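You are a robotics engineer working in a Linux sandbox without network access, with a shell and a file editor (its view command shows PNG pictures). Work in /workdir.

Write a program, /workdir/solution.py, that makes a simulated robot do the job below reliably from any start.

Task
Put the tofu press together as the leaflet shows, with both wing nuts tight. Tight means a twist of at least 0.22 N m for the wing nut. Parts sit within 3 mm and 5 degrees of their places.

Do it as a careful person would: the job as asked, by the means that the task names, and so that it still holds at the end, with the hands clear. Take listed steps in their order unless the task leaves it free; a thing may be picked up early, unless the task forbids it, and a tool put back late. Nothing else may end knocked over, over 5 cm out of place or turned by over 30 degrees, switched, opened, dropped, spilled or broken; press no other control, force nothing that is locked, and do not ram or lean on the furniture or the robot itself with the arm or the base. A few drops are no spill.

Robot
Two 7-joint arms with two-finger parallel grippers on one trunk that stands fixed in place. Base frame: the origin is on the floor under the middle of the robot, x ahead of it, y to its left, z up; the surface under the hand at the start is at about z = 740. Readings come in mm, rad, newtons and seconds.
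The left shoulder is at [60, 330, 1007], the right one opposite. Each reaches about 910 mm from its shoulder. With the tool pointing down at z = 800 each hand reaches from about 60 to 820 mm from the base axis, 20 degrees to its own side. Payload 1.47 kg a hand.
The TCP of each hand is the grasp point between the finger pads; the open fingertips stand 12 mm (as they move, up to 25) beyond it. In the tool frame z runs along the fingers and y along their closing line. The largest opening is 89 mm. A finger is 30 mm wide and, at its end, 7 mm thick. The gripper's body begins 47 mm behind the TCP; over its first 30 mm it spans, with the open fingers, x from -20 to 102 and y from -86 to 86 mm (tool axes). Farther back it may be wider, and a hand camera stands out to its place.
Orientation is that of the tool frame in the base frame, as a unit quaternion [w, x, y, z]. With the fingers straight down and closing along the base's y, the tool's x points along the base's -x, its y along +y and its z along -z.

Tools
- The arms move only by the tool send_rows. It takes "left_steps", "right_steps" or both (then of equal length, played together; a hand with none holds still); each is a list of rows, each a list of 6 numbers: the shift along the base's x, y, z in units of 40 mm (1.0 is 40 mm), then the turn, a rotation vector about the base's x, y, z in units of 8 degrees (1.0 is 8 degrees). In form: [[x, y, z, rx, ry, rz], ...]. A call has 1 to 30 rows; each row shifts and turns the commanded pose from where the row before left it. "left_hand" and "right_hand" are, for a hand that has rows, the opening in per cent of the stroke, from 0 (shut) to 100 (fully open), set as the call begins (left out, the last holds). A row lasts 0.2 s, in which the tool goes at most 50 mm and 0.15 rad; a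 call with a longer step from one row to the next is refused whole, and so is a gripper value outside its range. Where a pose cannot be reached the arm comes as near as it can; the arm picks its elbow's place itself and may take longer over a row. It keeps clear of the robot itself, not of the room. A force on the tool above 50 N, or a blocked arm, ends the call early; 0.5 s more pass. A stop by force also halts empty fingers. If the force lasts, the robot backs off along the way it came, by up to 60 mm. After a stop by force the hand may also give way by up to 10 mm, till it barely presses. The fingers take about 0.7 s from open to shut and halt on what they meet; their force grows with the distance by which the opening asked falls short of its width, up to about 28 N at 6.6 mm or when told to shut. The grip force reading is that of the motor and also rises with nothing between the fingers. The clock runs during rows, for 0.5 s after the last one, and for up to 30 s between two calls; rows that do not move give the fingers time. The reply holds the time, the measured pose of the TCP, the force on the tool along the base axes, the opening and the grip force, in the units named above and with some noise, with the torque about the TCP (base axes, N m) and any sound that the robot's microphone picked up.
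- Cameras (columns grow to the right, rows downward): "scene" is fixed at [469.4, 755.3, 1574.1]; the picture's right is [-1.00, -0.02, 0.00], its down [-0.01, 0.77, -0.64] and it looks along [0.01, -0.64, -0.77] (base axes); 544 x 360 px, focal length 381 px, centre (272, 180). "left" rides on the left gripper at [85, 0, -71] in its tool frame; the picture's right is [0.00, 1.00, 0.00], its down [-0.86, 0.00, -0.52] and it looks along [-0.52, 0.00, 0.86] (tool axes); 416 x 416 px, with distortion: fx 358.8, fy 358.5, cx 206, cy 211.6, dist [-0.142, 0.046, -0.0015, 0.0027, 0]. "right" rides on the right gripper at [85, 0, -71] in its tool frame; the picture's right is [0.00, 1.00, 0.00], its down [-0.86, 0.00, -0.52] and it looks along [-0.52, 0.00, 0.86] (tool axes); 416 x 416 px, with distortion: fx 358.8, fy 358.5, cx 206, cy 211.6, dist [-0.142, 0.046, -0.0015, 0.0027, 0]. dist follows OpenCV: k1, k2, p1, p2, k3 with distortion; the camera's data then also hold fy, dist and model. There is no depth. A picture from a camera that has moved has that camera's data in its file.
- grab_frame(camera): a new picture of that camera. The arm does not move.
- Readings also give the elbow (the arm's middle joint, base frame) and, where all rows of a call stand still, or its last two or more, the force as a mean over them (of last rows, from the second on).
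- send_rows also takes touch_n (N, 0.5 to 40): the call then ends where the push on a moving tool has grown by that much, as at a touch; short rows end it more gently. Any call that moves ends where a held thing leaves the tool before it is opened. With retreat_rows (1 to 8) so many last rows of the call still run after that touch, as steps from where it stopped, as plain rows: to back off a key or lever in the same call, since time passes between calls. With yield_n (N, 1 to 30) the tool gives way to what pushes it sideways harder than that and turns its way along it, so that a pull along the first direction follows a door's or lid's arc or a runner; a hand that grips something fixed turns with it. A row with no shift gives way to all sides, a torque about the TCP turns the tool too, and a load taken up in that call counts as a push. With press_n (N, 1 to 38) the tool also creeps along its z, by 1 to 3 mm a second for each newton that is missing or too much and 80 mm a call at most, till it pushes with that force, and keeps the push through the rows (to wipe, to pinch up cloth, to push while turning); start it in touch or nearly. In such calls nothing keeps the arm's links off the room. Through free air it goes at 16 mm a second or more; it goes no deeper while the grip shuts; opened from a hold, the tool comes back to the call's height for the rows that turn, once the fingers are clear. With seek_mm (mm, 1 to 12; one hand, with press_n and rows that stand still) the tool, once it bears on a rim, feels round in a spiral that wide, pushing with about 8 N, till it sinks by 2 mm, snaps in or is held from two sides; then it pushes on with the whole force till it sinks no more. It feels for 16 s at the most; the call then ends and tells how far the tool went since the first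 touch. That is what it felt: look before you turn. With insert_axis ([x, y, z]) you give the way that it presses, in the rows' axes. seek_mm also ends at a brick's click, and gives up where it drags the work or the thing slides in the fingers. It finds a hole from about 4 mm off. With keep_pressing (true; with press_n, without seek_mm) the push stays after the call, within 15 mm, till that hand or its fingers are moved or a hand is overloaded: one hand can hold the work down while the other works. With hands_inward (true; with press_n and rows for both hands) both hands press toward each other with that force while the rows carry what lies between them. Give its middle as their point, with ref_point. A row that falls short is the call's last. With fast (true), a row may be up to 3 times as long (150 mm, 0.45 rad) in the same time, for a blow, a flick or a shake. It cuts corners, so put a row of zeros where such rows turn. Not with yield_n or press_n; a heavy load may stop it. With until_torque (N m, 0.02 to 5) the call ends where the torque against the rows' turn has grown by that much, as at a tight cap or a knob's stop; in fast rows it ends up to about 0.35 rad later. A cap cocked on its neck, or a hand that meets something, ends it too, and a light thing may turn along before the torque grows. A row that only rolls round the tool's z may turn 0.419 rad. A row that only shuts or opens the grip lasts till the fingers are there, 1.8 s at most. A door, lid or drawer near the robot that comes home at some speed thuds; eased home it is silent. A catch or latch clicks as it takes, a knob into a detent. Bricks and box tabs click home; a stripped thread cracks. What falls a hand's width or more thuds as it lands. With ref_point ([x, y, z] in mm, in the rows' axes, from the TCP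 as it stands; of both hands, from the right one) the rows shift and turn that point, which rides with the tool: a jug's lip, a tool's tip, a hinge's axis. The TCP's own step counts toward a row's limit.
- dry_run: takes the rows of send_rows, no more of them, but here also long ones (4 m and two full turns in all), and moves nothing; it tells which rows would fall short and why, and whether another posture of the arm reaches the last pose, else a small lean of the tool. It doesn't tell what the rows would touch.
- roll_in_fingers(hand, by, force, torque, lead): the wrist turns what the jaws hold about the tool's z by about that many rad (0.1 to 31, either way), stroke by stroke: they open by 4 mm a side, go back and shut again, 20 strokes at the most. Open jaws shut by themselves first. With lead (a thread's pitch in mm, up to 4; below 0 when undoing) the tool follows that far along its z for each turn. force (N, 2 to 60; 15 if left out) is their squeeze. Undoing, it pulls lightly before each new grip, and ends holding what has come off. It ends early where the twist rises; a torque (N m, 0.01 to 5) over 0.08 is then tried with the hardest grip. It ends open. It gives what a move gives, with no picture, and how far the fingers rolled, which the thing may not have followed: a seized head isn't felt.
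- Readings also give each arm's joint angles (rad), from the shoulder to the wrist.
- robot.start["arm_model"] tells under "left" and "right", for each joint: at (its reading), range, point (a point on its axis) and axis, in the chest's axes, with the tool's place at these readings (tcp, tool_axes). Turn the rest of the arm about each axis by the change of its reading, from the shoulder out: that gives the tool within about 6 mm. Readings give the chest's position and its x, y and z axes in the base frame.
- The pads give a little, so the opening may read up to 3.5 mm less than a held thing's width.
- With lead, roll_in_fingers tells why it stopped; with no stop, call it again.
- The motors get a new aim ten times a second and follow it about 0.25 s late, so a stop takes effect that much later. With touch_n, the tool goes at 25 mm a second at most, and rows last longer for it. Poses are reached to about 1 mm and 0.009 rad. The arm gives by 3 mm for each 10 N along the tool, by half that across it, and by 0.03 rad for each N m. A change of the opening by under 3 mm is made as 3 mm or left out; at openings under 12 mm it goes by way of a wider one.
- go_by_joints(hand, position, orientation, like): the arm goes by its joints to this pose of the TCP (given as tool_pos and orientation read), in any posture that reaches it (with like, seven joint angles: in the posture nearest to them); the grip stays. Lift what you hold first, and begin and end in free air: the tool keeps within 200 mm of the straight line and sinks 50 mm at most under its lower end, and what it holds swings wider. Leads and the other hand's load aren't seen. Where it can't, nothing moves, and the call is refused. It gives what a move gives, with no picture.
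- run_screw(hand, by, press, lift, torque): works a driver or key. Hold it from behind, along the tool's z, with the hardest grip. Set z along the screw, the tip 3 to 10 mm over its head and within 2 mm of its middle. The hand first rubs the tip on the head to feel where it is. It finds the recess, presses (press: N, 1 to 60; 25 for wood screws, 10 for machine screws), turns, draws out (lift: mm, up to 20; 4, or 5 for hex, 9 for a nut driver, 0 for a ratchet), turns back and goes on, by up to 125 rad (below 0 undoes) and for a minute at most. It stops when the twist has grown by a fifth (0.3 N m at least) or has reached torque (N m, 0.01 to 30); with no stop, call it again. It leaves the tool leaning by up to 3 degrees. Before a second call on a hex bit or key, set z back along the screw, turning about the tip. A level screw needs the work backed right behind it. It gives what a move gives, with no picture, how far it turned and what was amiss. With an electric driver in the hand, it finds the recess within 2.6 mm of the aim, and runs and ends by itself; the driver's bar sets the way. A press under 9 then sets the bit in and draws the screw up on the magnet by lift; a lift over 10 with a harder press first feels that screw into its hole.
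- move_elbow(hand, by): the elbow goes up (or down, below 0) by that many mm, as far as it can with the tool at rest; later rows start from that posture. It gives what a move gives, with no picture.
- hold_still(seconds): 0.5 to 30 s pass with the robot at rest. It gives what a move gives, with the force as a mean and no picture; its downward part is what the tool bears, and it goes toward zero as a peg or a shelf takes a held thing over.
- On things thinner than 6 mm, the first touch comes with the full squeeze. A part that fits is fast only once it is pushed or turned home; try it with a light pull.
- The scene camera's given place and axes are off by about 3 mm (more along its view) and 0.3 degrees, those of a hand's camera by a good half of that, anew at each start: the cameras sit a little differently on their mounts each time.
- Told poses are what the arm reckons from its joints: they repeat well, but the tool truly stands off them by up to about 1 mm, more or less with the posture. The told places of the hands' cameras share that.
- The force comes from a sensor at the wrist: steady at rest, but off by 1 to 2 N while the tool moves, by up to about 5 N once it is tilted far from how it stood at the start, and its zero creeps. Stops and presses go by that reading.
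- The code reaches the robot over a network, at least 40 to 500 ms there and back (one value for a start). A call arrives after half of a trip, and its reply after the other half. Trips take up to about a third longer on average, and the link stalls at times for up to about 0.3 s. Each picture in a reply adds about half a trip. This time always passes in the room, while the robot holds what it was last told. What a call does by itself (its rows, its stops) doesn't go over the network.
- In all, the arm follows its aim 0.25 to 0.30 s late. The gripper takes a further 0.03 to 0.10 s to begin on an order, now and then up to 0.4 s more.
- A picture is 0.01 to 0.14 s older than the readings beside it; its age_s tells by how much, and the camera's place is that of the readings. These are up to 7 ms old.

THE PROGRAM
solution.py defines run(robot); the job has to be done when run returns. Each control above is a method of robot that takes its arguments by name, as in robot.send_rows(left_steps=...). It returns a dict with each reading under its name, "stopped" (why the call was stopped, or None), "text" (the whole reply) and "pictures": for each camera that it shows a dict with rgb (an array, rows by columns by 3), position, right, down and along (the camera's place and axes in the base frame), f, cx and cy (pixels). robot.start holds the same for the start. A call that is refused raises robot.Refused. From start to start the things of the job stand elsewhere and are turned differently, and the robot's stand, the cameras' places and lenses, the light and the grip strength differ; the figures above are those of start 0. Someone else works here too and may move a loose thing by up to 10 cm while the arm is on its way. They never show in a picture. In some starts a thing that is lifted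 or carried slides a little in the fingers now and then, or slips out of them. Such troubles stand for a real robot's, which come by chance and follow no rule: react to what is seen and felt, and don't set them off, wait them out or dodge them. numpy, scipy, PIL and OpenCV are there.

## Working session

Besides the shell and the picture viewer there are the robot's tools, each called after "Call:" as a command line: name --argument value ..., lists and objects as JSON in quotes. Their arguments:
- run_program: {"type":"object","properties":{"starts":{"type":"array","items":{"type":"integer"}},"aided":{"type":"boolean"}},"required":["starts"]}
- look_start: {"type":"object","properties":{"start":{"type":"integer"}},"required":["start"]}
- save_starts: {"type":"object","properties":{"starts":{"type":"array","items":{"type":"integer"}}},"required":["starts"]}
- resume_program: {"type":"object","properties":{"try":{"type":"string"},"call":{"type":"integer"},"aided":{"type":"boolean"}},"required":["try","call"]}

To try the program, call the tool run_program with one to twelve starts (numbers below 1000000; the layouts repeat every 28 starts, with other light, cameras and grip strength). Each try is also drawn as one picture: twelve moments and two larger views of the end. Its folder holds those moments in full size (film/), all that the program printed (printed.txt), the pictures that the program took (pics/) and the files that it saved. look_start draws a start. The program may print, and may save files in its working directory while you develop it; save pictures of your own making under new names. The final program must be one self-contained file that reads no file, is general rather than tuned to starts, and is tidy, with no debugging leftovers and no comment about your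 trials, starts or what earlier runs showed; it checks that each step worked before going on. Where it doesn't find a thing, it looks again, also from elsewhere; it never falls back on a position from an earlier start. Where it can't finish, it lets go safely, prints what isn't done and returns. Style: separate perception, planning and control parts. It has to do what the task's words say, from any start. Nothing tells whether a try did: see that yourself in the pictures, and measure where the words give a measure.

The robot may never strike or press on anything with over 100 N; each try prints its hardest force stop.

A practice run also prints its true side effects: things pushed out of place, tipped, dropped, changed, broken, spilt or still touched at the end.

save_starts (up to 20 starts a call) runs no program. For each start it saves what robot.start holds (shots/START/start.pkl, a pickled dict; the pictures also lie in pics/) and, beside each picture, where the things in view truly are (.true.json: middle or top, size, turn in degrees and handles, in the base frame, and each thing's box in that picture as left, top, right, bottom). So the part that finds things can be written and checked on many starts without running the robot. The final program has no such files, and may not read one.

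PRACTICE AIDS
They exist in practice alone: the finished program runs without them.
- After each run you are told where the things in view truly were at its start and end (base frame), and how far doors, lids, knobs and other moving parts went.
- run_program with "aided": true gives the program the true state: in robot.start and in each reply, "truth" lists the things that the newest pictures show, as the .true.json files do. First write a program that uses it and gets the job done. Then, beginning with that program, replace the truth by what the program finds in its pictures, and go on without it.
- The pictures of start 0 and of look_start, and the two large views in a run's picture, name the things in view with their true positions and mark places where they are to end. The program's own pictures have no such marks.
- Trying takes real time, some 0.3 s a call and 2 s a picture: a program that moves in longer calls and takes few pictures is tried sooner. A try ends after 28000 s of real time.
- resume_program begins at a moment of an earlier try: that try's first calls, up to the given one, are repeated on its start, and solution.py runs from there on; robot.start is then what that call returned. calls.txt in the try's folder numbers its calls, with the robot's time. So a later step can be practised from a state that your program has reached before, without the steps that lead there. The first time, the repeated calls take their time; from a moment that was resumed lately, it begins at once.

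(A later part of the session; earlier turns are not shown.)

```bash
cd /workdir && cat src/d_vision.py src/f_read.py
```

```text
# ======================================================================================
# Perception: pictures, material colours, fitting shapes to edges, searching for parts.
# ======================================================================================
# Colours of the materials against the mat's: log(R/G), log(G/B), log(G); middles and spreads.
SWATCHES = {
    "mat": [((0.00, 0.00, -0.05), (0.04, 0.03, 0.25)), ((0.00, 0.04, -0.7), (0.05, 0.05, 0.3))],
    "table": [((0.35, 0.00, -0.15), (0.02, 0.025, 0.22)), ((0.35, 0.02, -0.7), (0.03, 0.035, 0.25))],
    "dark": [((0.49, -0.01, -0.35), (0.04, 0.04, 0.2)), ((0.51, 0.12, -1.15), (0.07, 0.07, 0.25))],
    "light": [((0.44, 0.28, -0.25), (0.035, 0.05, 0.22)), ((0.35, 0.15, 0.35), (0.06, 0.04, 0.15)),
              ((0.22, 0.05, 0.4), (0.045, 0.045, 0.12))],
    "brass": [((0.33, 0.9, -0.8), (0.13, 0.22, 0.35)), ((0.39, 0.52, 0.05), (0.05, 0.08, 0.22)),
              ((0.29, 0.35, 0.35), (0.06, 0.05, 0.18)), ((0.18, 0.55, -0.55), (0.1, 0.13, 0.25))],
    "white": [((0.21, -0.17, 0.5), (0.03, 0.04, 0.18)), ((0.21, -0.1, 0.0), (0.045, 0.04, 0.25))],
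    "black": [((0.26, -0.11, -1.15), (0.035, 0.045, 0.3))],
}
SIZE = 480
CENTRE = SIZE / 2


class Lens:
    """A hand's camera: how to straighten its pictures, and how it truly sits on the tool."""

    def __init__(self, picture, tool):
        self.f = float(picture["f"])
        told = np.array([[self.f, 0, picture["cx"]], [0, picture.get("fy", self.f), picture["cy"]], [0, 0, 1]])
        ideal = np.array([[self.f, 0, CENTRE], [0, self.f, CENTRE], [0, 0, 1]])
        bend = np.array(picture.get("dist", np.zeros(5)), float)
        self.maps = cv2.initUndistortRectifyMap(told, bend, None, ideal, (SIZE, SIZE), cv2.CV_32FC1)
        rows, columns = picture["rgb"].shape[:2]
        self.valid = (self.maps[0] > 3) & (self.maps[0] < columns - 4) & (self.maps[1] > 3) & (self.maps[1] < rows - 4)
        self.mount = inv(tool) @ self.told_pose(picture)
        self.error = np.zeros(6)
        self.mat_colour = np.array([118.0, 143.0, 113.0])

    @staticmethod
    def told_pose(picture):
        return pose(picture["position"], orthonormal(np.array([picture[k] for k in ("right", "down", "along")]).T))

    def balance(self, rgb):
        """The mat's colour in this picture, or as last seen."""
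        r, g, b = small = rgb[::4, ::4].reshape(-1, 3).T + 4.0
        green = (g > 1.08 * r) & (g > b) & (g > 50) & (b > 0.72 * r)
        if green.sum() > 300:
            self.mat_colour = np.median(small[:, green], 1)
        return self.mat_colour


class View:
    """One straightened picture, with the place of its camera, of the fingers in it and of the other hand."""

    def __init__(self, lens, picture, tool, width, other_hand=()):
        self.lens, self.told, self.tool = lens, Lens.told_pose(picture), tool
        self.fingers, self.pads = (finger_shape(width), tool), pad_outline(width)
        self.hands = [self.fingers, *other_hand]
        self.balance = lens.balance(picture["rgb"])
        self.image = cv2.remap(picture["rgb"].astype(np.float32), *lens.maps, cv2.INTER_CUBIC).clip(0, 255)
        self.shares = {}
        self.place()

    def place(self, shift=(0.0, 0.0, 0.0)):
        self.shift = np.array(shift)
        self.pose = shifted(self.told @ nudged(np.eye(4), self.lens.error), shift)
        self.eye, self.to_camera = self.pose[:3, 3], inv(self.pose)

    def project(self, points):
        c = apply(self.to_camera, points)
        return CENTRE + self.lens.f * c[..., :2] / np.maximum(c[..., 2:], 5)

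    def at(self, layer, points):
        """A layer's values where these points show; the layer's corner value stands for outside."""
        u = np.clip(self.project(points) + 0.5, 0, SIZE - 1).astype(int)
        return layer[u[..., 1], u[..., 0]]

    def share(self, material):
        """How likely each pixel is to show this material, from 0 to 255."""
        if not self.shares:
            logs = np.log((cv2.GaussianBlur(self.image, (0, 0), 0.7) + 4) / self.balance.astype(np.float32))
            tones = [logs[..., 0] - logs[..., 1], logs[..., 1] - logs[..., 2], logs[..., 1]]
            odds = {name: sum((1 + sum(((t - m) / s) ** 2 for t, m, s in zip(tones, middle, spread)) / 6) ** -4.5
                              / float(np.prod(spread) * len(swatches)) for middle, spread in swatches)
                    for name, swatches in SWATCHES.items()}
            total = sum(odds.values()) + 1e-3
            self.shares.update({name: (255 * o / total * self.lens.valid).astype(np.uint8) for name, o in odds.items()})
        return self.shares[material]

    def outline(self, placed, grow=0):
        """The pixels that these placed shapes cover."""
        mask = np.zeros((SIZE, SIZE), np.uint8)
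        for shape, T in placed:
            for corners in self.project(apply(T, shape.corners())):
                hull = cv2.convexHull((corners.clip(-4000, 4000) * 8).astype(np.int32))
                cv2.fillConvexPoly(mask, hull, 1, cv2.LINE_8, 3)
        return (cv2.dilate(mask, np.ones((2 * grow + 1,) * 2, np.uint8)) if grow else mask) > 0

    def evidence(self, material, known):
        """For each pixel, from -1 to 1, whether it shows a not yet known thing of this material."""
        share = self.share(material).astype(np.float32)
        if material == "brass":
            share = share + 0.3 * self.share("light")
        elif material == "light":
            share = share + 0.5 * self.share("brass")
        layer = (share / 127.5 - 1).astype(np.float32)
        burnt_out = self.image[..., :2].min(2) > 228
        layer[burnt_out] = np.maximum(layer[burnt_out], 0.3 if material == "light" else 0)
        others = self.outline([(s, T) for s, T in known if s.colour not in (material, None)], 1)
        layer[others] = np.clip(layer[others], -0.3, 0.3 if material == "brass" else 1)
        layer[self.outline([(s, T) for s, T in known if s.colour in (material, None)] + [self.fingers], 2)] = 0
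        return layer * self.lens.valid


class EdgeMatch:
    """The edges of a placed shape that a view should show, each paired with an edge in the picture."""

    def __init__(self, shape, T, view, blockers, reach):
        R, points = T[:3, :3], apply(T, shape.edge)
        sight = unit(view.eye - points) @ R
        a, b = (shape.face_a * sight).sum(1), (shape.face_b * sight).sum(1)
        rim = ((a > 0) != (b > 0)) & ~shape.inner
        shown = np.where(shape.inner, a > 0.15, rim | ((np.minimum(a, b) > 0.06) & ~shape.smooth))
        i = np.flatnonzero(shown & view.at(view.lens.valid, points))
        i = i[~Solids([(shape, T)]).hides(points[i], view.eye, -0.2, 1.5)]
        i = i[~Solids(view.hands * (shape.colour != "black")).hides(points[i], view.eye, 1.0)]
        i = i[~blockers.hides(points[i], view.eye, 0.3, 2.5)]
        self.view, self.local, self.rim, self.count = view, shape.edge[i], rim[i], len(i)
        self.normal, self.target = np.zeros((2, self.count, 2))
        self.trust, self.support = np.zeros((2, self.count))
        if self.count:
            spot = view.project(points[i])
            along = unit(view.project(points[i] + 0.1 * shape.tangent[i] @ R.T) - spot)
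            outward = view.project(points[i] + 0.1 * (shape.face_a[i] + shape.face_b[i]) @ R.T) - spot
            self.normal = along[:, ::-1] * [1, -1]
            self.normal *= np.where((self.normal * outward).sum(1) < 0, -1, 1)[:, None]
            onto_a = ((view.project(points[i] - 0.1 * shape.face_b[i] @ R.T) - spot) * self.normal).sum(1)
            more_lit = (shape.face_a[i] - shape.face_b[i]) @ R[2]
            brighter = np.sign(onto_a * more_lit) * (np.abs(more_lit) > 0.5) * ~self.rim * (shape.colour != "brass")
            self.scan(spot, along, shape.colour, shape.inner[i], brighter, reach)

    def scan(self, spot, along, material, inner, brighter, reach):
        """Look across each edge for the best step in colour; faces that look up are the brighter ones."""
        steps = np.arange(-reach - 3, reach + 3.01, 0.5)
        line = spot[:, None] + steps[:, None] * self.normal[:, None]

        def sample(layer, aside=0.0, how=cv2.INTER_LINEAR):
            grid = (line + aside * along[:, None]).astype(np.float32)
            return cv2.remap(layer, grid[..., 0], grid[..., 1], how)

        colour = sum(sample(self.view.image, k, cv2.INTER_CUBIC) for k in (-1, 0, 1)) / 3
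        change = colour[:, 6:-4] - colour[:, 4:-6]
        hue = change - change.mean(2, keepdims=True)
        slope = np.sqrt((change ** 2).sum(2) + 8 * (hue ** 2).sum(2))
        peak = (slope[:, 1:-1] >= slope[:, 2:]) & (slope[:, 1:-1] >= slope[:, :-2])
        strength = slope[:, 1:-1] / (slope[:, 1:-1] + 6 + 0.1 * colour[:, 6:-6].mean(2))
        own = sample(self.view.share(material)) / 255
        inside = np.maximum(own[:, 1:-11], own[:, 3:-9])
        outside = np.minimum(own[:, 11:-1], own[:, 9:-3])
        fits = np.where(self.rim[:, None], (0.3 + 0.7 * inside) * (1 - 0.4 * outside),
                        0.3 + 0.5 * np.where(inner[:, None], np.maximum(inside, outside), (inside + outside) / 2))
        fits = fits * np.where(change[:, 1:-1].sum(2) * brighter[:, None] < 0, 0.35, 1)
        steps = steps[6:-6]
        merit = peak * strength ** 2 * fits * (sample(self.view.lens.valid.astype(np.uint8))[:, 6:-6] > 0)
        k, n = (merit * np.exp(-(steps / (0.75 * reach)) ** 2 / 2)).argmax(1), np.arange(self.count)
        before, here, after = slope[n, k], slope[n, k + 1], slope[n, k + 2]
        away = steps[k] + np.clip(0.25 * (after - before) / np.maximum(2 * here - before - after, 1e-3), -0.5, 0.5)
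        self.target = spot + away[:, None] * self.normal
        self.trust = np.minimum(1, 2.5 * merit[n, k])
        self.support = self.trust * np.exp(-(away / 0.9) ** 2 / 2)

    def terms(self, T, reach):
        """Normal equations for steps of the shape, the view and the lens; outlines may look fat or thin."""
        points = apply(T, self.local)
        c = apply(self.view.to_camera, points)
        miss = ((self.target - self.view.project(points)) * self.normal).sum(1)
        pull = np.c_[self.normal, -(self.normal * c[:, :2]).sum(1) / c[:, 2]] * self.view.lens.f / c[:, 2:]
        world = pull @ self.view.pose[:3, :3].T
        rows = np.c_[world, np.cross(points - T[:3, 3], world), -world, -pull, -np.cross(c, pull), miss]
        weights = self.trust / (1 + (miss / (0.35 * reach)) ** 2) ** 2 * min(1.0, (2 / reach) ** 2)
        fat = (weights * self.rim) @ rows
        return rows.T @ (rows * weights[:, None]) - np.outer(fat, fat) / (weights @ self.rim + 0.4 ** -2)


def doubt(shift, spin, R=np.eye(3)):
    """The weight of a belief in a pose: spreads in mm and degrees, along and about the axes R."""
    spreads = np.r_[np.broadcast_to(shift, 3), np.radians(np.broadcast_to(spin, 3))]
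    axes = np.kron(np.eye(2), R)
    return axes @ np.diag(spreads ** -2.0) @ axes.T


class Fit:
    """A shape, a belief in its pose (which may go with a carrier's), and what pictures make of it."""

    def __init__(self, shape, guess, belief, start=None, carrier=None):
        self.shape, self.guess, self.belief, self.carrier = shape, guess, belief, carrier
        self.pose = guess if start is None else start
        self.count, self.quality, self.spread = 0, 0.0, None

    def expected(self):
        return self.carrier.pose @ inv(self.carrier.guess) @ self.guess if self.carrier else self.guess


def belief_terms(fits, size):
    """The normal equations of the beliefs alone."""
    H, g = np.zeros((size, size)), np.zeros(size)
    for i, fit in enumerate(fits):
        J = np.eye(6, size, 6 * i)
        if fit.carrier:
            k = 6 * fits.index(fit.carrier)
            J[:, k:k + 6] = -np.eye(6)
            J[:3, k + 3:k + 6] = np.cross(np.eye(3), fit.pose[:3, 3] - fit.carrier.pose[:3, 3])
        H += J.T @ fit.belief @ J
        g += J.T @ fit.belief @ offset(fit.pose, fit.expected())
    return H, g


def adjust(fits, views, known, reaches=(8, 5, 3, 2, 1.5), slack=0.4, calibrate=False):
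    """Move shapes, and the views within their slack, until the shapes' edges lie on the pictures' edges."""
    views, n = [copy.copy(v) for v in views], 6 * len(fits)
    size = n + 3 * len(views) + 6
    firmness = np.r_[np.repeat(np.broadcast_to(slack, len(views)) ** -2.0, 3),
                     np.diag(doubt((1.5, 1.5, 3), 0.2)) * (1 if calibrate else 1e6)]

    def match(reach):
        blockers = [Solids(known + [(f.shape, f.pose) for f in fits if f is not fit]) for fit in fits]
        return [(i, j, EdgeMatch(fit.shape, fit.pose, view, blockers[i], reach))
                for i, fit in enumerate(fits) for j, view in enumerate(views)]

    for reach in reaches:
        matches = [m for m in match(reach) if m[2].count]
        pads = [EdgeMatch(v.pads, shifted(v.tool, v.shift), v, Solids([]), 1.5 * reach) for v in views * calibrate]
        for _ in range(3):
            H, g = belief_terms(fits, size)
            for view, edges in zip(views, pads):
                terms = edges.terms(shifted(view.tool, view.shift), 1.5 * reach) / len(views)
                H[-6:, -6:] += terms[9:-1, 9:-1]
                g[-6:] += terms[9:-1, -1]
            H[n:, n:] += np.diag(firmness)
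            g[n:] -= firmness * np.concatenate([v.shift for v in views] + [views[0].lens.error * calibrate])
            for i, j, edges in matches:
                terms = edges.terms(fits[i].pose, reach)
                k = np.r_[6 * i:6 * i + 6, n + 3 * j:n + 3 * j + 3, size - 6:size]
                H[np.ix_(k, k)] += terms[:-1, :-1]
                g[k] += terms[:-1, -1]
            step = np.linalg.solve(H, g)
            for i, fit in enumerate(fits):
                fit.pose = nudged(fit.pose, step[6 * i:6 * i + 6])
            if calibrate:
                views[0].lens.error = views[0].lens.error + step[-6:]
            for j, view in enumerate(views):
                view.place(view.shift + step[n + 3 * j:n + 3 * j + 3])
    matches, spread = match(1.5), np.linalg.inv(H)
    for i, fit in enumerate(fits):
        own = [edges for k, _, edges in matches if k == i]
        fit.count = sum(edges.count for edges in own)
        fit.quality = sum(edges.support.sum() for edges in own) / (fit.count + 10)
        fit.spread = spread[6 * i:6 * i + 6, 6 * i:6 * i + 6]
    return fits[0]


def covered(layer, view, corners):
    """The sum of a layer over the pixels that these boxes cover, in square mm at their distance."""
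    spots = view.project(corners)
    low = np.clip(spots.min((0, 1)), 0, SIZE - 1).astype(int)
    high = np.clip(spots.max((0, 1)) + 2, 1, SIZE).astype(int)
    patch = layer[low[1]:high[1], low[0]:high[0]]
    if not patch.size:
        return 0.0
    mask = np.zeros(patch.shape, np.uint8)
    for box in ((spots - low).clip(-4000, 4000) * 8).astype(np.int32):
        cv2.fillConvexPoly(mask, cv2.convexHull(box), 1, cv2.LINE_8, 3)
    return float(patch[mask > 0].sum()) * (np.linalg.norm(corners.mean((0, 1)) - view.eye) / view.lens.f) ** 2
< truncated lines 270-318 >
....attitudes[:, 2].T).min(0) / 8) * 8)
        heat = np.max([sum(v.at(g, np.c_[spots, self.ground(spots) + lift]) for v, g in zip(self.views, grown))
                       for lift in lifts], 0)
        return spots[np.argsort(-heat)[:min(500000 // len(self.attitudes), (heat > 0.5).sum())]]

    def guesses(self, spots, count):
        """Rough poses over these spots that cover the most evidence, no one place getting all of them."""
        kind = self.kind
        at = np.vstack([np.c_[spots, self.rest_height(spots, R)] for R in self.attitudes])
        R, scores = np.repeat(self.attitudes, len(spots), 0), 0
        order = np.random.default_rng(0).permutation(len(kind.skin))
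        for probes, each, keep in ((order[:8], 2500, 20000), (order[8:70], 400, 3000)):
            points = at[:, None] + 0.85 * kind.skin[probes] @ R.transpose(0, 2, 1)
            scores = scores + sum(v.at(layer, points).sum(1) for v, layer in zip(self.views, self.layers))
            best = leaders(at, scores, each)[:keep]
            at, R, scores = at[best], R[best], scores[best]
        best = best_apart(at, R, scores, 1.5 * kind.step, min(25, 700 / kind.radius), 600)
        best = best[leaders(at[best], scores[best], 40)[:200]]
        at, R = at[best], R[best]
        scores = np.array([self.cover(pose(p, r)) for p, r in zip(at, R)])
        best = best_apart(at, R, scores, max(3 * kind.step, 0.4 * kind.radius), 35, 60)
        best = best[leaders(at[best], scores[best], 5 if kind.small else 2)[:count]]
        return [pose(at[i], R[i]) for i in best if scores[i] > 0]

    def climb(self, T):
        """Slide and turn a pose on the ground to where it covers the most evidence."""
        best, size = self.cover(T), float(self.kind.step)
        for _ in range(25):
            before = best
            long = unit(T[:3, 0] * [1, 1, 0] + 1e-6 * X)
            for way in (np.r_[long, 0, 0, 0], np.r_[np.cross(Z, long), 0, 0, 0], np.r_[0, 0, 0, Z / self.kind.radius]):
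                for sign in (1, -1):
                    trial = nudged(T, sign * size * way)
                    trial[2, 3] = self.rest_height(trial[:2, 3], trial[:3, :3])
                    score = self.cover(trial)
                    if score > best:
                        T, best = trial, score
                        break
            size /= 2 if best == before else 1
            if size < 0.7:
                break
        return T

    def examine(self, guess):
        """The fit near a guess, with how purely it covers evidence."""
        shape = self.kind.shape
        views = [v for v in self.views if v.at(v.lens.valid, apply(guess, self.kind.skin)).mean() > 0.2]
        tilt = 1 if np.abs(guess[2, :3]).max() > 0.999 and not (self.kind.small or self.askew) else 10
        views = views or self.views
        rough = adjust([Fit(shape, guess, doubt((5, 5, 0.3 * tilt), (tilt, tilt, 10)))], views, self.known, (6, 4))
        fit = adjust([Fit(shape, rough.pose, doubt((5, 5, 2), 10))], views, self.known, (4, 3, 2, 2))
        fit.purity = self.purity(fit.pose)
        return fit

    def purity(self, T):
        """How far the pixels that a part at T would cover have its colour, from -1 to 1."""
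        return self.cover(T) / (self.cover(T, [np.abs(layer) for layer in self.layers]) + 120)

    def run(self, low, high, count=10):
        """The fits found between low and high, the best borne out first."""
        spots = self.spots(low, high)
        fits = [self.examine(self.climb(T)) for T in self.guesses(spots, count)] if len(spots) else []
        fits = [f for f in fits if f.purity > 0.1 and f.count > 25]
        return sorted(fits, key=lambda f: -f.quality)


PLANE_STEP = 4.0


def plane_map(views, material, height):
    """How much each cell of a level plane looks like this material, and the cells' places."""
    cells = np.stack(np.meshgrid(np.arange(100, 1200, PLANE_STEP), np.arange(-800, 800, PLANE_STEP)), -1)
    points = np.dstack([cells, np.full(cells.shape[:2], height)])
    total, count = 0, 0
    for view in views:
        seen = view.at(view.lens.valid & ~view.outline([view.fingers], 3), points)
        total, count = total + seen * (view.at(view.share(material), points) / 255), count + seen
    return total / np.maximum(count, 1), cells


def largest_patch(mask):
    labels, count = ndimage.label(mask)
    return labels == 1 + np.argmax(np.bincount(labels.ravel())[1:]) if count else mask


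def level_pose(T, z):
    return pose([*T[:2, 3], z], turn(Z, heading(T)))


def read_mat(scene, views):
    share, cells = plane_map(views, "mat", scene.table_z + MAT_THICKNESS)
    patch = largest_patch(ndimage.binary_closing(ndimage.binary_opening(share > 0.4, iterations=2), iterations=4))
    centre, sides, yaw = cv2.minAreaRect(cells[patch].astype(np.float32))
    guess = pose([*centre, scene.table_z + MAT_THICKNESS], turn(Z, yaw + 90 * (sides[1] > sides[0])))
    fit = adjust([Fit(MAT, guess, doubt((20, 20, 0.1), (0.01, 0.01, 3)))], views, scene.things(), (14, 8, 5, 3, 2))
    scene.mat = level_pose(fit.pose, guess[2, 3])


def read_leaflet(scene, views):
    """Wall off the leaflet: a large white patch beyond the mat, which leans back from its foot."""
    share, cells = plane_map(views, "white", scene.table_z)
    local = apply(inv(scene.mat), np.dstack([cells, 0 * share]))
    beyond = (np.abs(local[..., :2]) > np.add(MAT_HALF, 15)).any(2) & (cells[..., 0] > scene.mat[0, 3])
    printed = share + plane_map(views, "dark", scene.table_z)[0] * ndimage.binary_dilation(share > 0.7, iterations=8)
    patch = largest_patch(ndimage.binary_opening(beyond & (printed > 0.55), iterations=4)) & (share > 0.55)
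    if patch.sum() * PLANE_STEP ** 2 < 3000:
        return
    hull = cv2.approxPolyDP(cv2.convexHull(cells[patch].astype(np.float32)), 5, True)[:, 0].astype(float)
    sides = np.roll(hull, -1, 0) - hull
    middles = hull + sides / 2
    foot = np.argmax(-sides[:, 1] * np.exp((hull[:, 0].min() - middles[:, 0]) / 60))
    frame = pose([*middles[foot], scene.table_z], turn(Z, 90 + np.degrees(np.arctan2(*sides[foot, ::-1]))))
    half = max(np.linalg.norm(sides[foot]) / 2 + 40, 210)
    scene.walls.append((Shape().box([-3, -half, 0], [200, half, LEAFLET_HEIGHT]), frame @ pose(R=turn(Y, 20))))


def resting(kind, T, ground):
    """A belief in the pose of a part that lies near T: level and on the ground if it seems so."""
    up = np.argmax(np.abs(T[2, :3]))
    axis = T[:3, up] * np.sign(T[2, up])
    flat = angle(axis, Z) < (9 if kind.small else 4) and (up == 2 or not kind.small)
    guess = pose(T[:3, 3], swing(axis, Z) @ T[:3, :3]) if flat else T
    points = apply(guess, kind.skin)
    drop = (points[:, 2] - ground(points[:, :2])).min()
    if abs(drop) > 4:
        return T, doubt(4, 6)
    return raised(guess, -drop), doubt((4, 4, 0.3), (0.3, 0.3, 8)) if flat else doubt((4, 4, 1), 8)


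def anchored(views, slack=0.7):
    """Slacks that keep the first view in place and let the others come to agree with it."""
    return np.r_[0.01, np.full(len(views) - 1, slack)]


def showing(views, part):
    return [view for view in views if view.at(view.lens.valid, part.pose[:3, 3])]


def refit(scene, part, views, start=None, reaches=(7, 4, 2.5, 1.5)):
    """Fit a loose part anew, from where it was last seen or from another start."""
    known, ground, slack = scene.things([part]) + scene.floor(), scene.ground(), 0.4 if len(views) > 1 else 0.01
    fit = Fit(part.kind.shape, *resting(part.kind, part.pose if start is None else start, ground))
    adjust([fit], views, known, reaches[:-1], slack)
    fit = Fit(part.kind.shape, *resting(part.kind, fit.pose, ground), start=fit.pose)
    adjust([fit], views, known, reaches[-2:], slack)
    fit.purity = Search(part.kind, views, scene.things([part]), ground).purity(fit.pose)
    return fit


def believable(kind, fit):
    quality, purity = {NUT: (0.4, 0.15), WASHER: (0.45, 0.4)}.get(kind, (0.58, 0.3 if fit.quality > 0.72 else 0.5))
    return fit.quality > quality and fit.purity > purity and fit.count > 50


def candidates(scene, kind, askew, views, middle, reach):
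    """Fits of a kind's shape near a middle that are believable and keep out of the known things."""
    known, ground, fits = scene.things() + scene.walls, scene.ground(), []
    for perch in (0, 9, 18) if askew else kind.perches:
        search = Search(kind, views, known, lambda spots: ground(spots) + perch, askew)
        fits += [fit for fit in search.run(middle[:2] - reach, middle[:2] + reach, 10) if believable(kind, fit)]
    return fits


def read_parts(scene, zones, kinds, askew=False):
    """Search zones (views, middle, reach) for the parts of these kinds that are not yet known."""
    count = None
    while count != len(scene.parts):
        count = len(scene.parts)
        for kind in filter(scene.missing, kinds):
            fits = [(fit, zone[0]) for zone in zones for fit in candidates(scene, kind, askew, *zone)]
            for fit, views in sorted(fits, key=lambda pair: -pair[0].quality * pair[0].purity ** 0.3):
                if scene.missing(kind) and scene.has_room(kind, fit.pose):
                    fit.purity = Search(kind, views, scene.things() + scene.walls, None).purity(fit.pose)
                    trace('   found', kind.name, fit.pose[:3, 3].round(), 'q %.2f p %.2f n %d' % (fit.quality, fit.purity, fit.count))  #DEV
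                    if believable(kind, fit):
                        scene.parts.append(Part(kind, fit.pose))


def read_racks(scene):
    """Parts that lie as they are handed out stand in racks, which stay behind."""
    for part in scene.parts:
        if part.kind in (PLATE, LONG_WALL, SHORT_WALL) and abs(part.pose[2, 2]) > 0.99:
            scene.racks.append((rack_shape(part.kind), level_pose(part.pose, part.pose[2, 3])))


def calibrate(scene, views):
    """Find how a camera sits on its tool, and the base's place, from views of things at rest."""
    base = Fit(BASE.shape, scene.base, doubt((5, 5, 3), (0.05, 0.05, 2)))
    large = [p for p in scene.parts if not p.kind.small]
    adjust([base] + [Fit(p.kind.shape, p.pose, doubt(3, 2)) for p in large], views,
           scene.things([BASE] + large), (8, 6, 4, 3, 2, 1.5), calibrate=True)
    for view in views:
        view.place()
    return base


def press_fits(scene, start, apart=None):
    """Beliefs in the base near a start and in all that sits on it, but for one part."""
    base = Fit(BASE.shape, level_pose(start, scene.table_z + BASE_TOP), doubt((3, 3, 0.7), (0.15, 0.15, 1)))
    return [base] + [Fit(part.kind.shape, base.guess @ part.on_base, doubt(0.5, 0.4), carrier=base)
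                     for part in scene.seated() if part is not apart]


def fit_press(scene, views, start, held, apart):
    """How well the press fits near a start, and where."""
    fits, known = press_fits(scene, start, apart), scene.things([BASE, *set(scene.seated()) - {apart}])
    base = adjust(fits, views, known + list(held), (9, 6, 4, 2.5, 1.5), anchored(views))
    return sum(fit.quality * fit.count for fit in fits) / (10 + sum(fit.count for fit in fits)), base.pose


def read_press(scene, views, held=(), apart=None, starts=None):
    """Find the press near where it was, or near one of some starts; tells whether the views bear it out."""
    quality, found = fit_press(scene, views, scene.base, held, apart)
    if quality < 0.55:
        starts = starts or [nudged(found, np.r_[x, y, 0, 0, 0, np.radians(yaw)])
                            for x, y, yaw in itertools.product((0, 6, -6), (0, 6, -6), (0, 2.5, -2.5))]
        better = max((fit_press(scene, views, start, held, apart) for start in starts), key=lambda fit: fit[0])
        quality, found = better if better[0] > quality + 0.06 else (quality, found)
    trace('   press q', quality, offset(scene.base, found) * RD)  #DEV
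    if quality > 0.4:
        scene.move_base(found)
    return quality > 0.4


def read_grasp(scene, views, kind, expected):
    """Fit a held part, which may have slid in the fingers, with the press that ties a second view to the holder's."""
    R, pads = views[0].tool[:3, :3], apply(views[0].tool, 12 * Z)
    play = 1.5 if len(views) > 1 else 0.5
    belief = doubt((play, 0.3, play), (0.4, play, 3 * play if kind.small else 0.5), R)

    def fitted(start):
        fits = [Fit(kind.shape, start, belief)] + press_fits(scene, scene.base)
        adjust(fits, views, scene.things([BASE, *scene.seated()]), (7, 4, 2.5, 1.5), anchored(views))
        return fits[:2]

    held, base = fitted(expected)
    trace('   held q', held.quality, held.count, offset(inv(views[0].tool) @ expected, inv(views[0].tool) @ held.pose) * RD, len(views))  #DEV
    if held.quality < (0.5 if len(views) > 1 else 0.3):
        loose, known = doubt((5, 0.3, 5), (0.4, 6, 10 if kind.small else 0.5), R), scene.things()
        starts = [pose(pads + R @ [aside, 0, 0] - down * Z, turn(R[:, 1], tip)) @ pose(-pads) @ expected
                  for aside, down, tip in itertools.product((0, 6, -6), range(0, 8 if kind.small else 29, 7),
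                                                            (0, 6, -6, 13, -13, 20, -20, 30, -30))]
        best = max((adjust([Fit(kind.shape, T, loose)], views, known, (10, 5, 2.5), anchored(views, 0.1)) for T in starts),
                   key=lambda fit: fit.quality * min(fit.count, held.count))
        slid = fitted(best.pose)
        trace('   slid q', slid[0].quality, slid[0].count, offset(inv(views[0].tool) @ expected, inv(views[0].tool) @ slid[0].pose) * RD)  #DEV
        held, base = slid if slid[0].quality > held.quality + 0.08 else (held, base)
    return held, base


def read_seated(scene, part, views):
    """Fit a part that was put on the press: a nut may be turned otherwise, another part may be hung up."""
    kind, known = part.kind, scene.things([BASE, part, *scene.seated()])
    if kind is NUT:
        starts = [part.pose @ pose(R=turn(Z, yaw)) for yaw in (0, 20, -20, 45, -45, 75, -75)]
    else:
        starts = [raised(part.pose, up) @ pose(R=expm(tip / kind.radius * Y))
                  for up, tip in ((0, 0), (4, 0), (4, 4), (4, -4))]
    belief = doubt((1.5, 1.5, 1), (1.2, 1.2, 10 if kind is NUT else 2))
    fits = [adjust([Fit(kind.shape, start, belief)] + press_fits(scene, scene.base, part), views, known,
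                   slack=anchored(views)) for start in starts]
    return max(fits, key=lambda fit: fit.quality + 0.04 * (fit is fits[0]))


def sits_well(scene, kind, seat, T):
    """Whether a part at T is on its seat; a nut may still be anywhere along its rod."""
    place = scene.base @ seat.pose
    if kind is NUT:
        return np.linalg.norm(T[:2, 3] - place[:2, 3]) < 2.5 and T[2, 3] - place[2, 3] < 11 and angle(T[:3, 2], Z) < 8
    T = kind.nearest(T, place)
    distance, spin = gap(T, place)
    return distance < 2.7 and spin < 4.5 and np.abs(apply(T - place, kind.corners)[:, 2]).max() < 3
```

```bash
cd /workdir && cat src/r_job.py
```

```text
class Insertion:
    """Brings the part that an arm holds from above its seat into it, by sight and by feel."""

    def __init__(self, plan, mover, observer):
        self.arm, self.seat, self.rise = plan.arm, plan.seat, plan.rise
        self.mover, self.observer, self.scene = mover, observer, mover.scene
        self.on_base = inv(self.scene.base) @ plan.goal

    @property
    def place(self):
        return self.scene.base @ self.on_base

    def tool_at(self, height, aside=(0, 0)):
        return shifted(self.place, [*aside, height]) @ inv(self.arm.in_hand)

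    def left(self):
        """How far the part still is above where it belongs."""
        self.arm.check_hold()
        return (self.arm.tool @ self.arm.in_hand - self.place)[2, 3]

    def ends(self):
        """Points near both ends of the part, in the tool frame."""
        return apply(self.arm.in_hand, 0.8 * np.outer((1, -1), X) * self.seat.kind.corners[:, 0].max())

    def line_up(self):
        """Bring the part close above its seat, with the other arm's camera watching from the side."""
        arm, low = self.arm, self.seat.entry + 8
        self.mover.travel(arm, self.tool_at(self.rise))
        self.mover.stand_by(arm.other, [self.tool_at(low), self.tool_at(0), backed(self.tool_at(0), 45)])
        for look in range(4):
            slid = self.observer.align(arm)
            if self.scene.obstacles().clearance(hand_shape(arm.width), [self.tool_at(self.depth() + 5)])[0] < 0:
                raise Trouble(f"the {self.seat.kind.name} has slid too far in the fingers")
            if look and slid < 3:
                return
            if slid > 8:
                arm.settle(self.tool_at(self.rise), 2)
            arm.settle(self.tool_at(low), 1.5)

    def depth(self):
        """How low to aim: past the seat, but short of it with a washer, since a push would tip the bar."""
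        if self.seat.kind is not WASHER:
            return -3
        fingers = apply(self.tool_at(0), finger_shape(self.arm.width).corners())
        return 1.5 + max(0, self.place[2, 3] - 4 - fingers[..., 2].min())

    def lower(self, spiral):
        """Go straight down, at a few spots close together and then feeling round; tells whether the part went in."""
        arm, seat = self.arm, self.seat
        for aside in ((0, 0), (0, 0), (0.8, 0), (-0.8, 0), (0, 0.8), (0, -0.8)):
            arm.settle(self.tool_at(seat.entry + 2, aside), 0.35, self.ends(), 5)
            arm.feel((self.depth() - self.left()) * Z, 4, 2)
            trace('   left', self.left(), offset(arm.tool @ arm.in_hand, self.place) * RD)  #DEV
            if self.left() < max(seat.entry - 5, seat.inside):
                break
        if self.left() > seat.inside and spiral:
            arm.send([STILL] * 3, press_n=9, seek_mm=spiral, insert_axis=[0, 0, -1])
            trace('   sought', self.left(), offset(arm.tool @ arm.in_hand, self.place) * RD, arm.read('ft_force'))  #DEV
            arm.feel(1.5 * Z, 30)
            return self.left() < seat.inside + 1.5
        return self.left() < seat.inside

    def slide_in(self):
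        """Stand a long wall just beside its groove and slide it over; if one end hangs on, draw it after the other."""
        arm, place = self.arm, self.place
        inward = place[:3, 1] * np.sign((self.scene.base[:3, 3] - place[:3, 3]) @ place[:3, 1])
        arm.settle(self.tool_at(self.seat.entry + 2, -1.2 * inward[:2]), 0.6, self.ends())
        force, torque = arm.wrench()

        def push(shift, press):
            arm.send([np.r_[shift, 0, 0, 0], STILL, STILL], press_n=press, insert_axis=[0, 0, -1])
            trace('      push', *[v @ np.array([place[:3, 0], inward, Z]).T for v in ((arm.tool @ arm.in_hand - place)[:3, 3], logm((arm.tool @ arm.in_hand @ inv(place))[:3, :3]) * 57.3, arm.wrench()[0] - force, 10 * (arm.wrench()[1] - torque))])  #DEV

        arm.feel((GROOVE_DEPTH - self.left()) * Z, 3, 2)
        push(0 * Z, 6)
        for _ in range(12):
            if abs(self.left() - GROOVE_DEPTH - 1) > 2.4 or (arm.tool @ arm.in_hand - place)[:3, 3] @ inward > 2.5:
                break
            push(0.9 * inward, 6)
        low_end, before = np.cross(inward, Z) * np.sign((arm.wrench()[1] - torque) @ inward), GROOVE_DEPTH
        for _ in range(12):
            if not 1.2 < self.left() < GROOVE_DEPTH - 1:
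                break
            load, sunk, before = (arm.wrench()[0] - force) * [1, 1, 0], before - self.left(), self.left()
            if sunk > 0.7 or load @ low_end < -5.5:
                push(0.4 * load, 10)
            else:
                push(0.4 * (load @ inward + 1) * inward + low_end, 6)
        return self.left() < self.seat.inside

    def start_thread(self):
        """Turn a nut that bears on its rod; tells whether the thread then holds it against a light pull."""
        arm = self.arm
        self.mover.park(arm.other)
        arm.roll(WINDING - arm.winding, 10, press_n=4, until_torque=0.25)
        trace('   turned', self.left(), arm.read('ft_force'), arm.twist())  #DEV
        arm.send([np.r_[1.2 * Z, 0, 0, 0], STILL])
        holds = arm.feel(5 * Z, 3.5, 0.7)
        trace('   pulled', holds, self.left(), arm.read('ft_force'))  #DEV
        return holds and arm.holds()

    def attempt(self, spiral):
        """Tells whether the part has gone in."""
        self.line_up()
        if self.seat.kind is LONG_WALL:
            return self.slide_in()
        return self.lower(spiral) and (self.seat.kind is not NUT or self.start_thread())


class Handler:
    """Takes parts, passes them from hand to hand, puts them on their seats and sets them down."""

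    def __init__(self, mover, observer):
        self.mover, self.observer, self.scene = mover, observer, mover.scene

    def grasp(self, part, plan):
        """Go the last bit to a part and close the fingers on it."""
        arm, grip, name = plan.arm, plan.grip, part.kind.name
        tool = part.pose @ grip.first
        touched = not arm.settle(backed(tool, 38)) or arm.creep(offset(backed(tool, 38), tool), 5, 4)
        trace('   at part', offset(arm.tool, tool) * RD, touched)  #DEV
        if touched and gap(arm.tool, tool)[0] > 3:
            raise Trouble(f"the fingers met something short of the {name}")
        if touched:
            arm.feel(-1.0 * tool[:3, 2], 30)
        if grip.grounded:
            arm.grip(grip.width + 7)
            if arm.probe(-4.2 * Z, 0.8):
                arm.feel(0.5 * Z, 30)
        miss = apply(inv(arm.tool), tool[:3, 3]) * [1, 0, 1]
        arm.grip(0)
        trace('   gripped', arm.width, grip.width, arm.read('ft_force'))  #DEV
        if not (-4 < arm.width - grip.width < 3 if grip.firm else arm.width > 1.5):
            raise Trouble(f"the fingers closed to {arm.width:.0f} mm on the {name}")
        arm.held, arm.in_hand, arm.held_width, part.held = part, shifted(inv(grip.hold), miss), arm.width, True

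    def pick(self, part, plan):
        arm = plan.arm
        part.failed.append((arm, plan.grip.hold))
        self.mover.park(arm.other)
        self.mover.unwind(arm)
        self.mover.travel(arm, backed(part.pose @ plan.grip.first, STAND_OFF), width=plan.opening)
        self.observer.confirm(part, arm)
        part.inspected = False
        self.grasp(part, plan)
        below_mat = self.scene.mat[2, 3] - apply(part.pose, part.kind.corners)[:, 2].min()
        lifted = arm.tool[2, 3] + 20 + max(below_mat, 0)
        stuck = all(arm.feel((lifted - arm.tool[2, 3]) * Z, 7, 4) for _ in range(2))
        arm.check_hold()
        if stuck:
            self.let_go(arm)
            raise Trouble(f"the {part.kind.name} does not come up")
        if part.kind.radius < 60:
            self.mover.draw_in(arm)
        inject(self, arm)  #DEV

    def pass_over(self, part, plan):
        """Hold a part out with one hand and take it with the other."""
        giver, taker = plan.giver.arm, plan.arm
        self.mover.travel(giver, plan.giver.goal @ inv(giver.in_hand))
        self.observer.check_grasp(giver, [giver.look()])
        giver.settle(plan.giver.goal @ inv(giver.in_hand), 2)
        part.failed.append((taker, plan.grip.hold))
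        self.mover.travel(taker, backed(plan.giver.goal @ plan.grip.hold, STAND_OFF), True, plan.opening)
        self.observer.confirm_held(giver, taker)
        self.grasp(part, plan)
        self.let_go(giver)
        part.held = True
        taker.check_hold()

    def let_go(self, arm, spare=10):
        """Open the fingers a little and draw them off the part."""
        part, arm.held = arm.held, None
        part.pose, part.held = arm.tool @ arm.in_hand, False
        arm.grip(arm.held_width + spare)
        arm.feel(-45 * arm.tool[:3, 2], 12, 5)

    def seat(self, plan):
        arm, part, insertion = plan.arm, plan.arm.held, Insertion(plan, self.mover, self.observer)
        for spiral in (0, 0, 2, 3.5):
            if insertion.attempt(spiral):
                break
            self.withdraw(arm)
        else:
            raise Trouble(f"the {part.kind.name} does not go in")
        self.let_go(arm)
        if part.kind is not NUT:
            part.pose = insertion.place
        if not self.observer.is_seated(part, plan.seat, arm):
            raise Trouble(f"the {part.kind.name} is not on its seat")

    def set_down(self, plan):
        arm, part = plan.arm, plan.arm.held
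        self.mover.travel(arm, raised(plan.goal, plan.rise) @ inv(arm.in_hand))
        if arm.feel(-(plan.rise + (-1 if part.kind.small else 4)) * Z, 4):
            arm.feel(0.7 * Z, 30)
        self.let_go(arm, 10 if plan.grip.firm else max(10, 52 - arm.held_width))
        self.observer.relocate(part)

    def withdraw(self, arm):
        """Draw the hand out into the open: upward with a part, else back along the fingers."""
        for _ in range(5):
            if self.mover.obstacles(arm, beside=True).clearance(arm.shape(), [arm.tool])[0] > 12:
                return
            arm.feel(18 * (Z if arm.held else -arm.tool[:3, 2]), 20, 5)

    def recover(self):
        """Free the hands after a step that went wrong, and find what they have lost."""
        lost = []
        for arm in self.mover.arms:
            arm.send([STILL] * 3)
            if arm.held and not arm.holds():
                lost.append((arm.held, arm.tool[:3, 3]))
                arm.held = None
            if not arm.held:
                if arm.read("finger_force") > 5 and arm.width > 1.5:
                    arm.grip(arm.width + 10)
                self.withdraw(arm)
        for arm in self.mover.arms:
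            if arm.held:
                self.withdraw(arm)
                self.set_down(plan_putting_back(self.scene, arm, self.mover.obstacles(arm)))
        for part, spot in lost:
            if part.held:
                self.observer.relocate(part, spot)
        if self.observer.press_in_doubt:
            self.observer.find_press()


class Screwer:
    """Turns a nut with the pads on its hub and along its wings, half a turn at a stroke."""

    TIGHT, OPENING = 0.33, 54   # N m, with room to spare over the 0.22 asked for; mm

    def __init__(self, mover, observer):
        self.mover, self.observer, self.scene = mover, observer, mover.scene

    def approach(self, nut):
        arm, tool = plan_turning(nut.pose, self.mover.arms, self.scene.obstacles([nut]))
        hold = inv(nut.pose) @ tool
        self.mover.travel(arm, backed(tool, 25), width=self.OPENING)
        if not self.observer.is_seated(nut, nut.seat, arm):
            raise Trouble("the wing nut is not on its rod")
        self.mover.travel(arm, backed(nut.pose @ hold, 25), width=self.OPENING)
        if not arm.settle(nut.pose @ hold, 0.4, tries=6):
            raise Trouble("the fingers met something at the wing nut")
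        return arm

    def snug(self, arm, zero):
        """Go on in small steps; gives how far they went and whether the nut is tight."""
        for steps in range(1, 16):
            arm.roll(2, 3)
            trace('      twist', arm.twist() - zero)  #DEV
            if arm.twist() - zero > self.TIGHT:
                return 2 * steps, True
        return 2 * steps, False

    def turn(self, nut, degrees, per_row):
        """Turn a nut down by so much, or until it is tight; gives how far it went and whether it is."""
        arm, done, tight = self.approach(nut), 0, False
        while done < degrees - 1 and not tight:
            if arm.winding > WINDING - 63:
                arm.roll(-180, 20)
            zero = arm.twist()
            arm.grip(0)
            if not 12 < arm.width < 22:
                raise Trouble("the fingers missed the hub of the wing nut")
            went, stopped = arm.roll(min(180, degrees - done, WINDING - arm.winding), per_row, until_torque=0.16)
            more, tight = self.snug(arm, zero) if stopped else (0, False)
            trace('   stroke', went, stopped, more, tight, arm.read('ft_force'), arm.twist(), arm.width)  #DEV
            done, sunk = done + went + more, THREAD_PITCH * (went + more) / 360
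            nut.on_base = raised(nut.on_base, -sunk) @ pose(R=turn(Z, -went - more))
            arm.send([np.r_[-sunk * Z, 0, 0, 0], STILL, STILL], self.OPENING)
        self.scene.move_base(self.scene.base)
        arm.feel(25 * Z, 12, 5)
        return done, tight


# ======================================================================================
# The job.
# ======================================================================================
class Job:
    ATTEMPTS = 10

    def __init__(self, robot):
        self.scene = Scene()
        self.mover = Mover(robot, self.scene)
        self.observer = Observer(self.mover)
        self.handler = Handler(self.mover, self.observer)
        self.screwer = Screwer(self.mover, self.observer)
        self.tight = False

    def persist(self, step, *arguments):
        """Repeat a step until it tells that it is done, getting out of trouble in between."""
        troubled = False
        for _ in range(self.ATTEMPTS):
            try:
                if troubled:
                    self.handler.recover()
                troubled = False
                checkpoint(self)  #DEV
                if step(*arguments):
                    return
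            except Impasse:
                raise
            except Exception as trouble:
                print(f"Trying again: {trouble}.")
                trace('TROUBLE', trouble if isinstance(trouble, Trouble) else __import__('traceback').format_exc())  #DEV
                troubled = True
        raise Trouble("a step failed again and again")

    def bring(self, kind):
        """Bring a part of this kind to a seat, or at least nearer to it."""
        if not self.scene.loose(kind):
            self.observer.hunt(kind)
        for part in self.scene.loose(kind):
            if not part.inspected:
                self.observer.inspect(part)
        plan, part = plan_next(self.scene, kind, self.mover.arms, self.mover.obstacles_without)
        trace(kind.name, 'SEAT' if plan.seat else 'DOWN', plan.arm.side, 'cost', plan.cost, part.pose[:3, 3], 'tilt', angle(part.pose[:3, 2], Z), 'lean', angle((part.pose @ plan.grip.first)[:3, 2], -Z), angle((plan.goal @ plan.grip.hold)[:3, 2], -Z), 'w', plan.grip.width, 'skew', plan.grip.skew, 'firm', plan.grip.firm, 'to', plan.goal[:3, 3], angle(plan.goal[:3, 2], Z))  #DEV
        self.handler.pick(part, plan.giver or plan)
        if plan.giver:
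            trace('   PASS at', plan.giver.goal[:3, 3], 'giver cost', plan.giver.cost, 'leans', angle((plan.giver.goal @ plan.giver.grip.hold)[:3, 2], -Z), angle((plan.giver.goal @ plan.grip.hold)[:3, 2], -Z))  #DEV
            self.handler.pass_over(part, plan)
        if plan.seat:
            self.handler.seat(plan)
        else:
            self.handler.set_down(plan)
        return bool(plan.seat)

    def run_down(self, nut):
        """Spin a nut down to just above its washer; further alone, it would tip the bar."""
        above = nut.on_base[2, 3] - nut.seat.pose[2, 3] - 1.2
        if above > 0.3:
            self.screwer.turn(nut, 360 * above / THREAD_PITCH, 20)
        nut.run_down = True
        return True

    def tighten(self):
        """Tighten the nuts by turns, until one is found still tight after the other was made so."""
        other_tight = False
        for nut in self.scene.seated(NUT)[::-1] * 12:
            turned, tight = self.screwer.turn(nut, 180, 5)
            self.tight, other_tight = tight and other_tight and turned < 40, tight
            if self.tight:
                break
        return self.tight

    def advance(self):
        """Take the next step that the state of the press calls for; tells whether it got done."""
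        for nut in self.scene.seated(NUT):
            if not nut.run_down:
                return self.run_down(nut)
        for seat in SEATS:
            if seat in self.scene.free_seats(seat.kind):
                return self.bring(seat.kind)
        return self.tighten()

    def do(self):
        self.persist(self.observer.survey)
        for _ in range(2 * len(SEATS)):
            if not self.tight:
                self.persist(self.advance)
        for part in self.observer.misplaced():
            print(f"Not done: a {part.kind.name} seems to be off its place.")

    def leave(self):
        """Let go of everything and take the hands out of the way."""
        for step in [self.handler.recover] + [functools.partial(self.mover.park, arm) for arm in self.mover.arms]:
            try:
                step()
            except Exception as trouble:
                print(f"While leaving: {trouble}.")

    def undone(self):
        empty = [seat.kind.name for seat in SEATS if seat in self.scene.free_seats(seat.kind)]
        return [f"a {name} is not in place" for name in empty] + ["the wing nuts are not tight"] * (not self.tight)


def run(robot):
    job = Job(robot)
    restore(job)  #DEV
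    try:
        job.do()
    except Trouble as trouble:
        print(f"Giving up: {trouble}.")
    job.leave()
    print("Not done: " + "; ".join(job.undone()) + "." if job.undone() else "The press is together and tight.")
```

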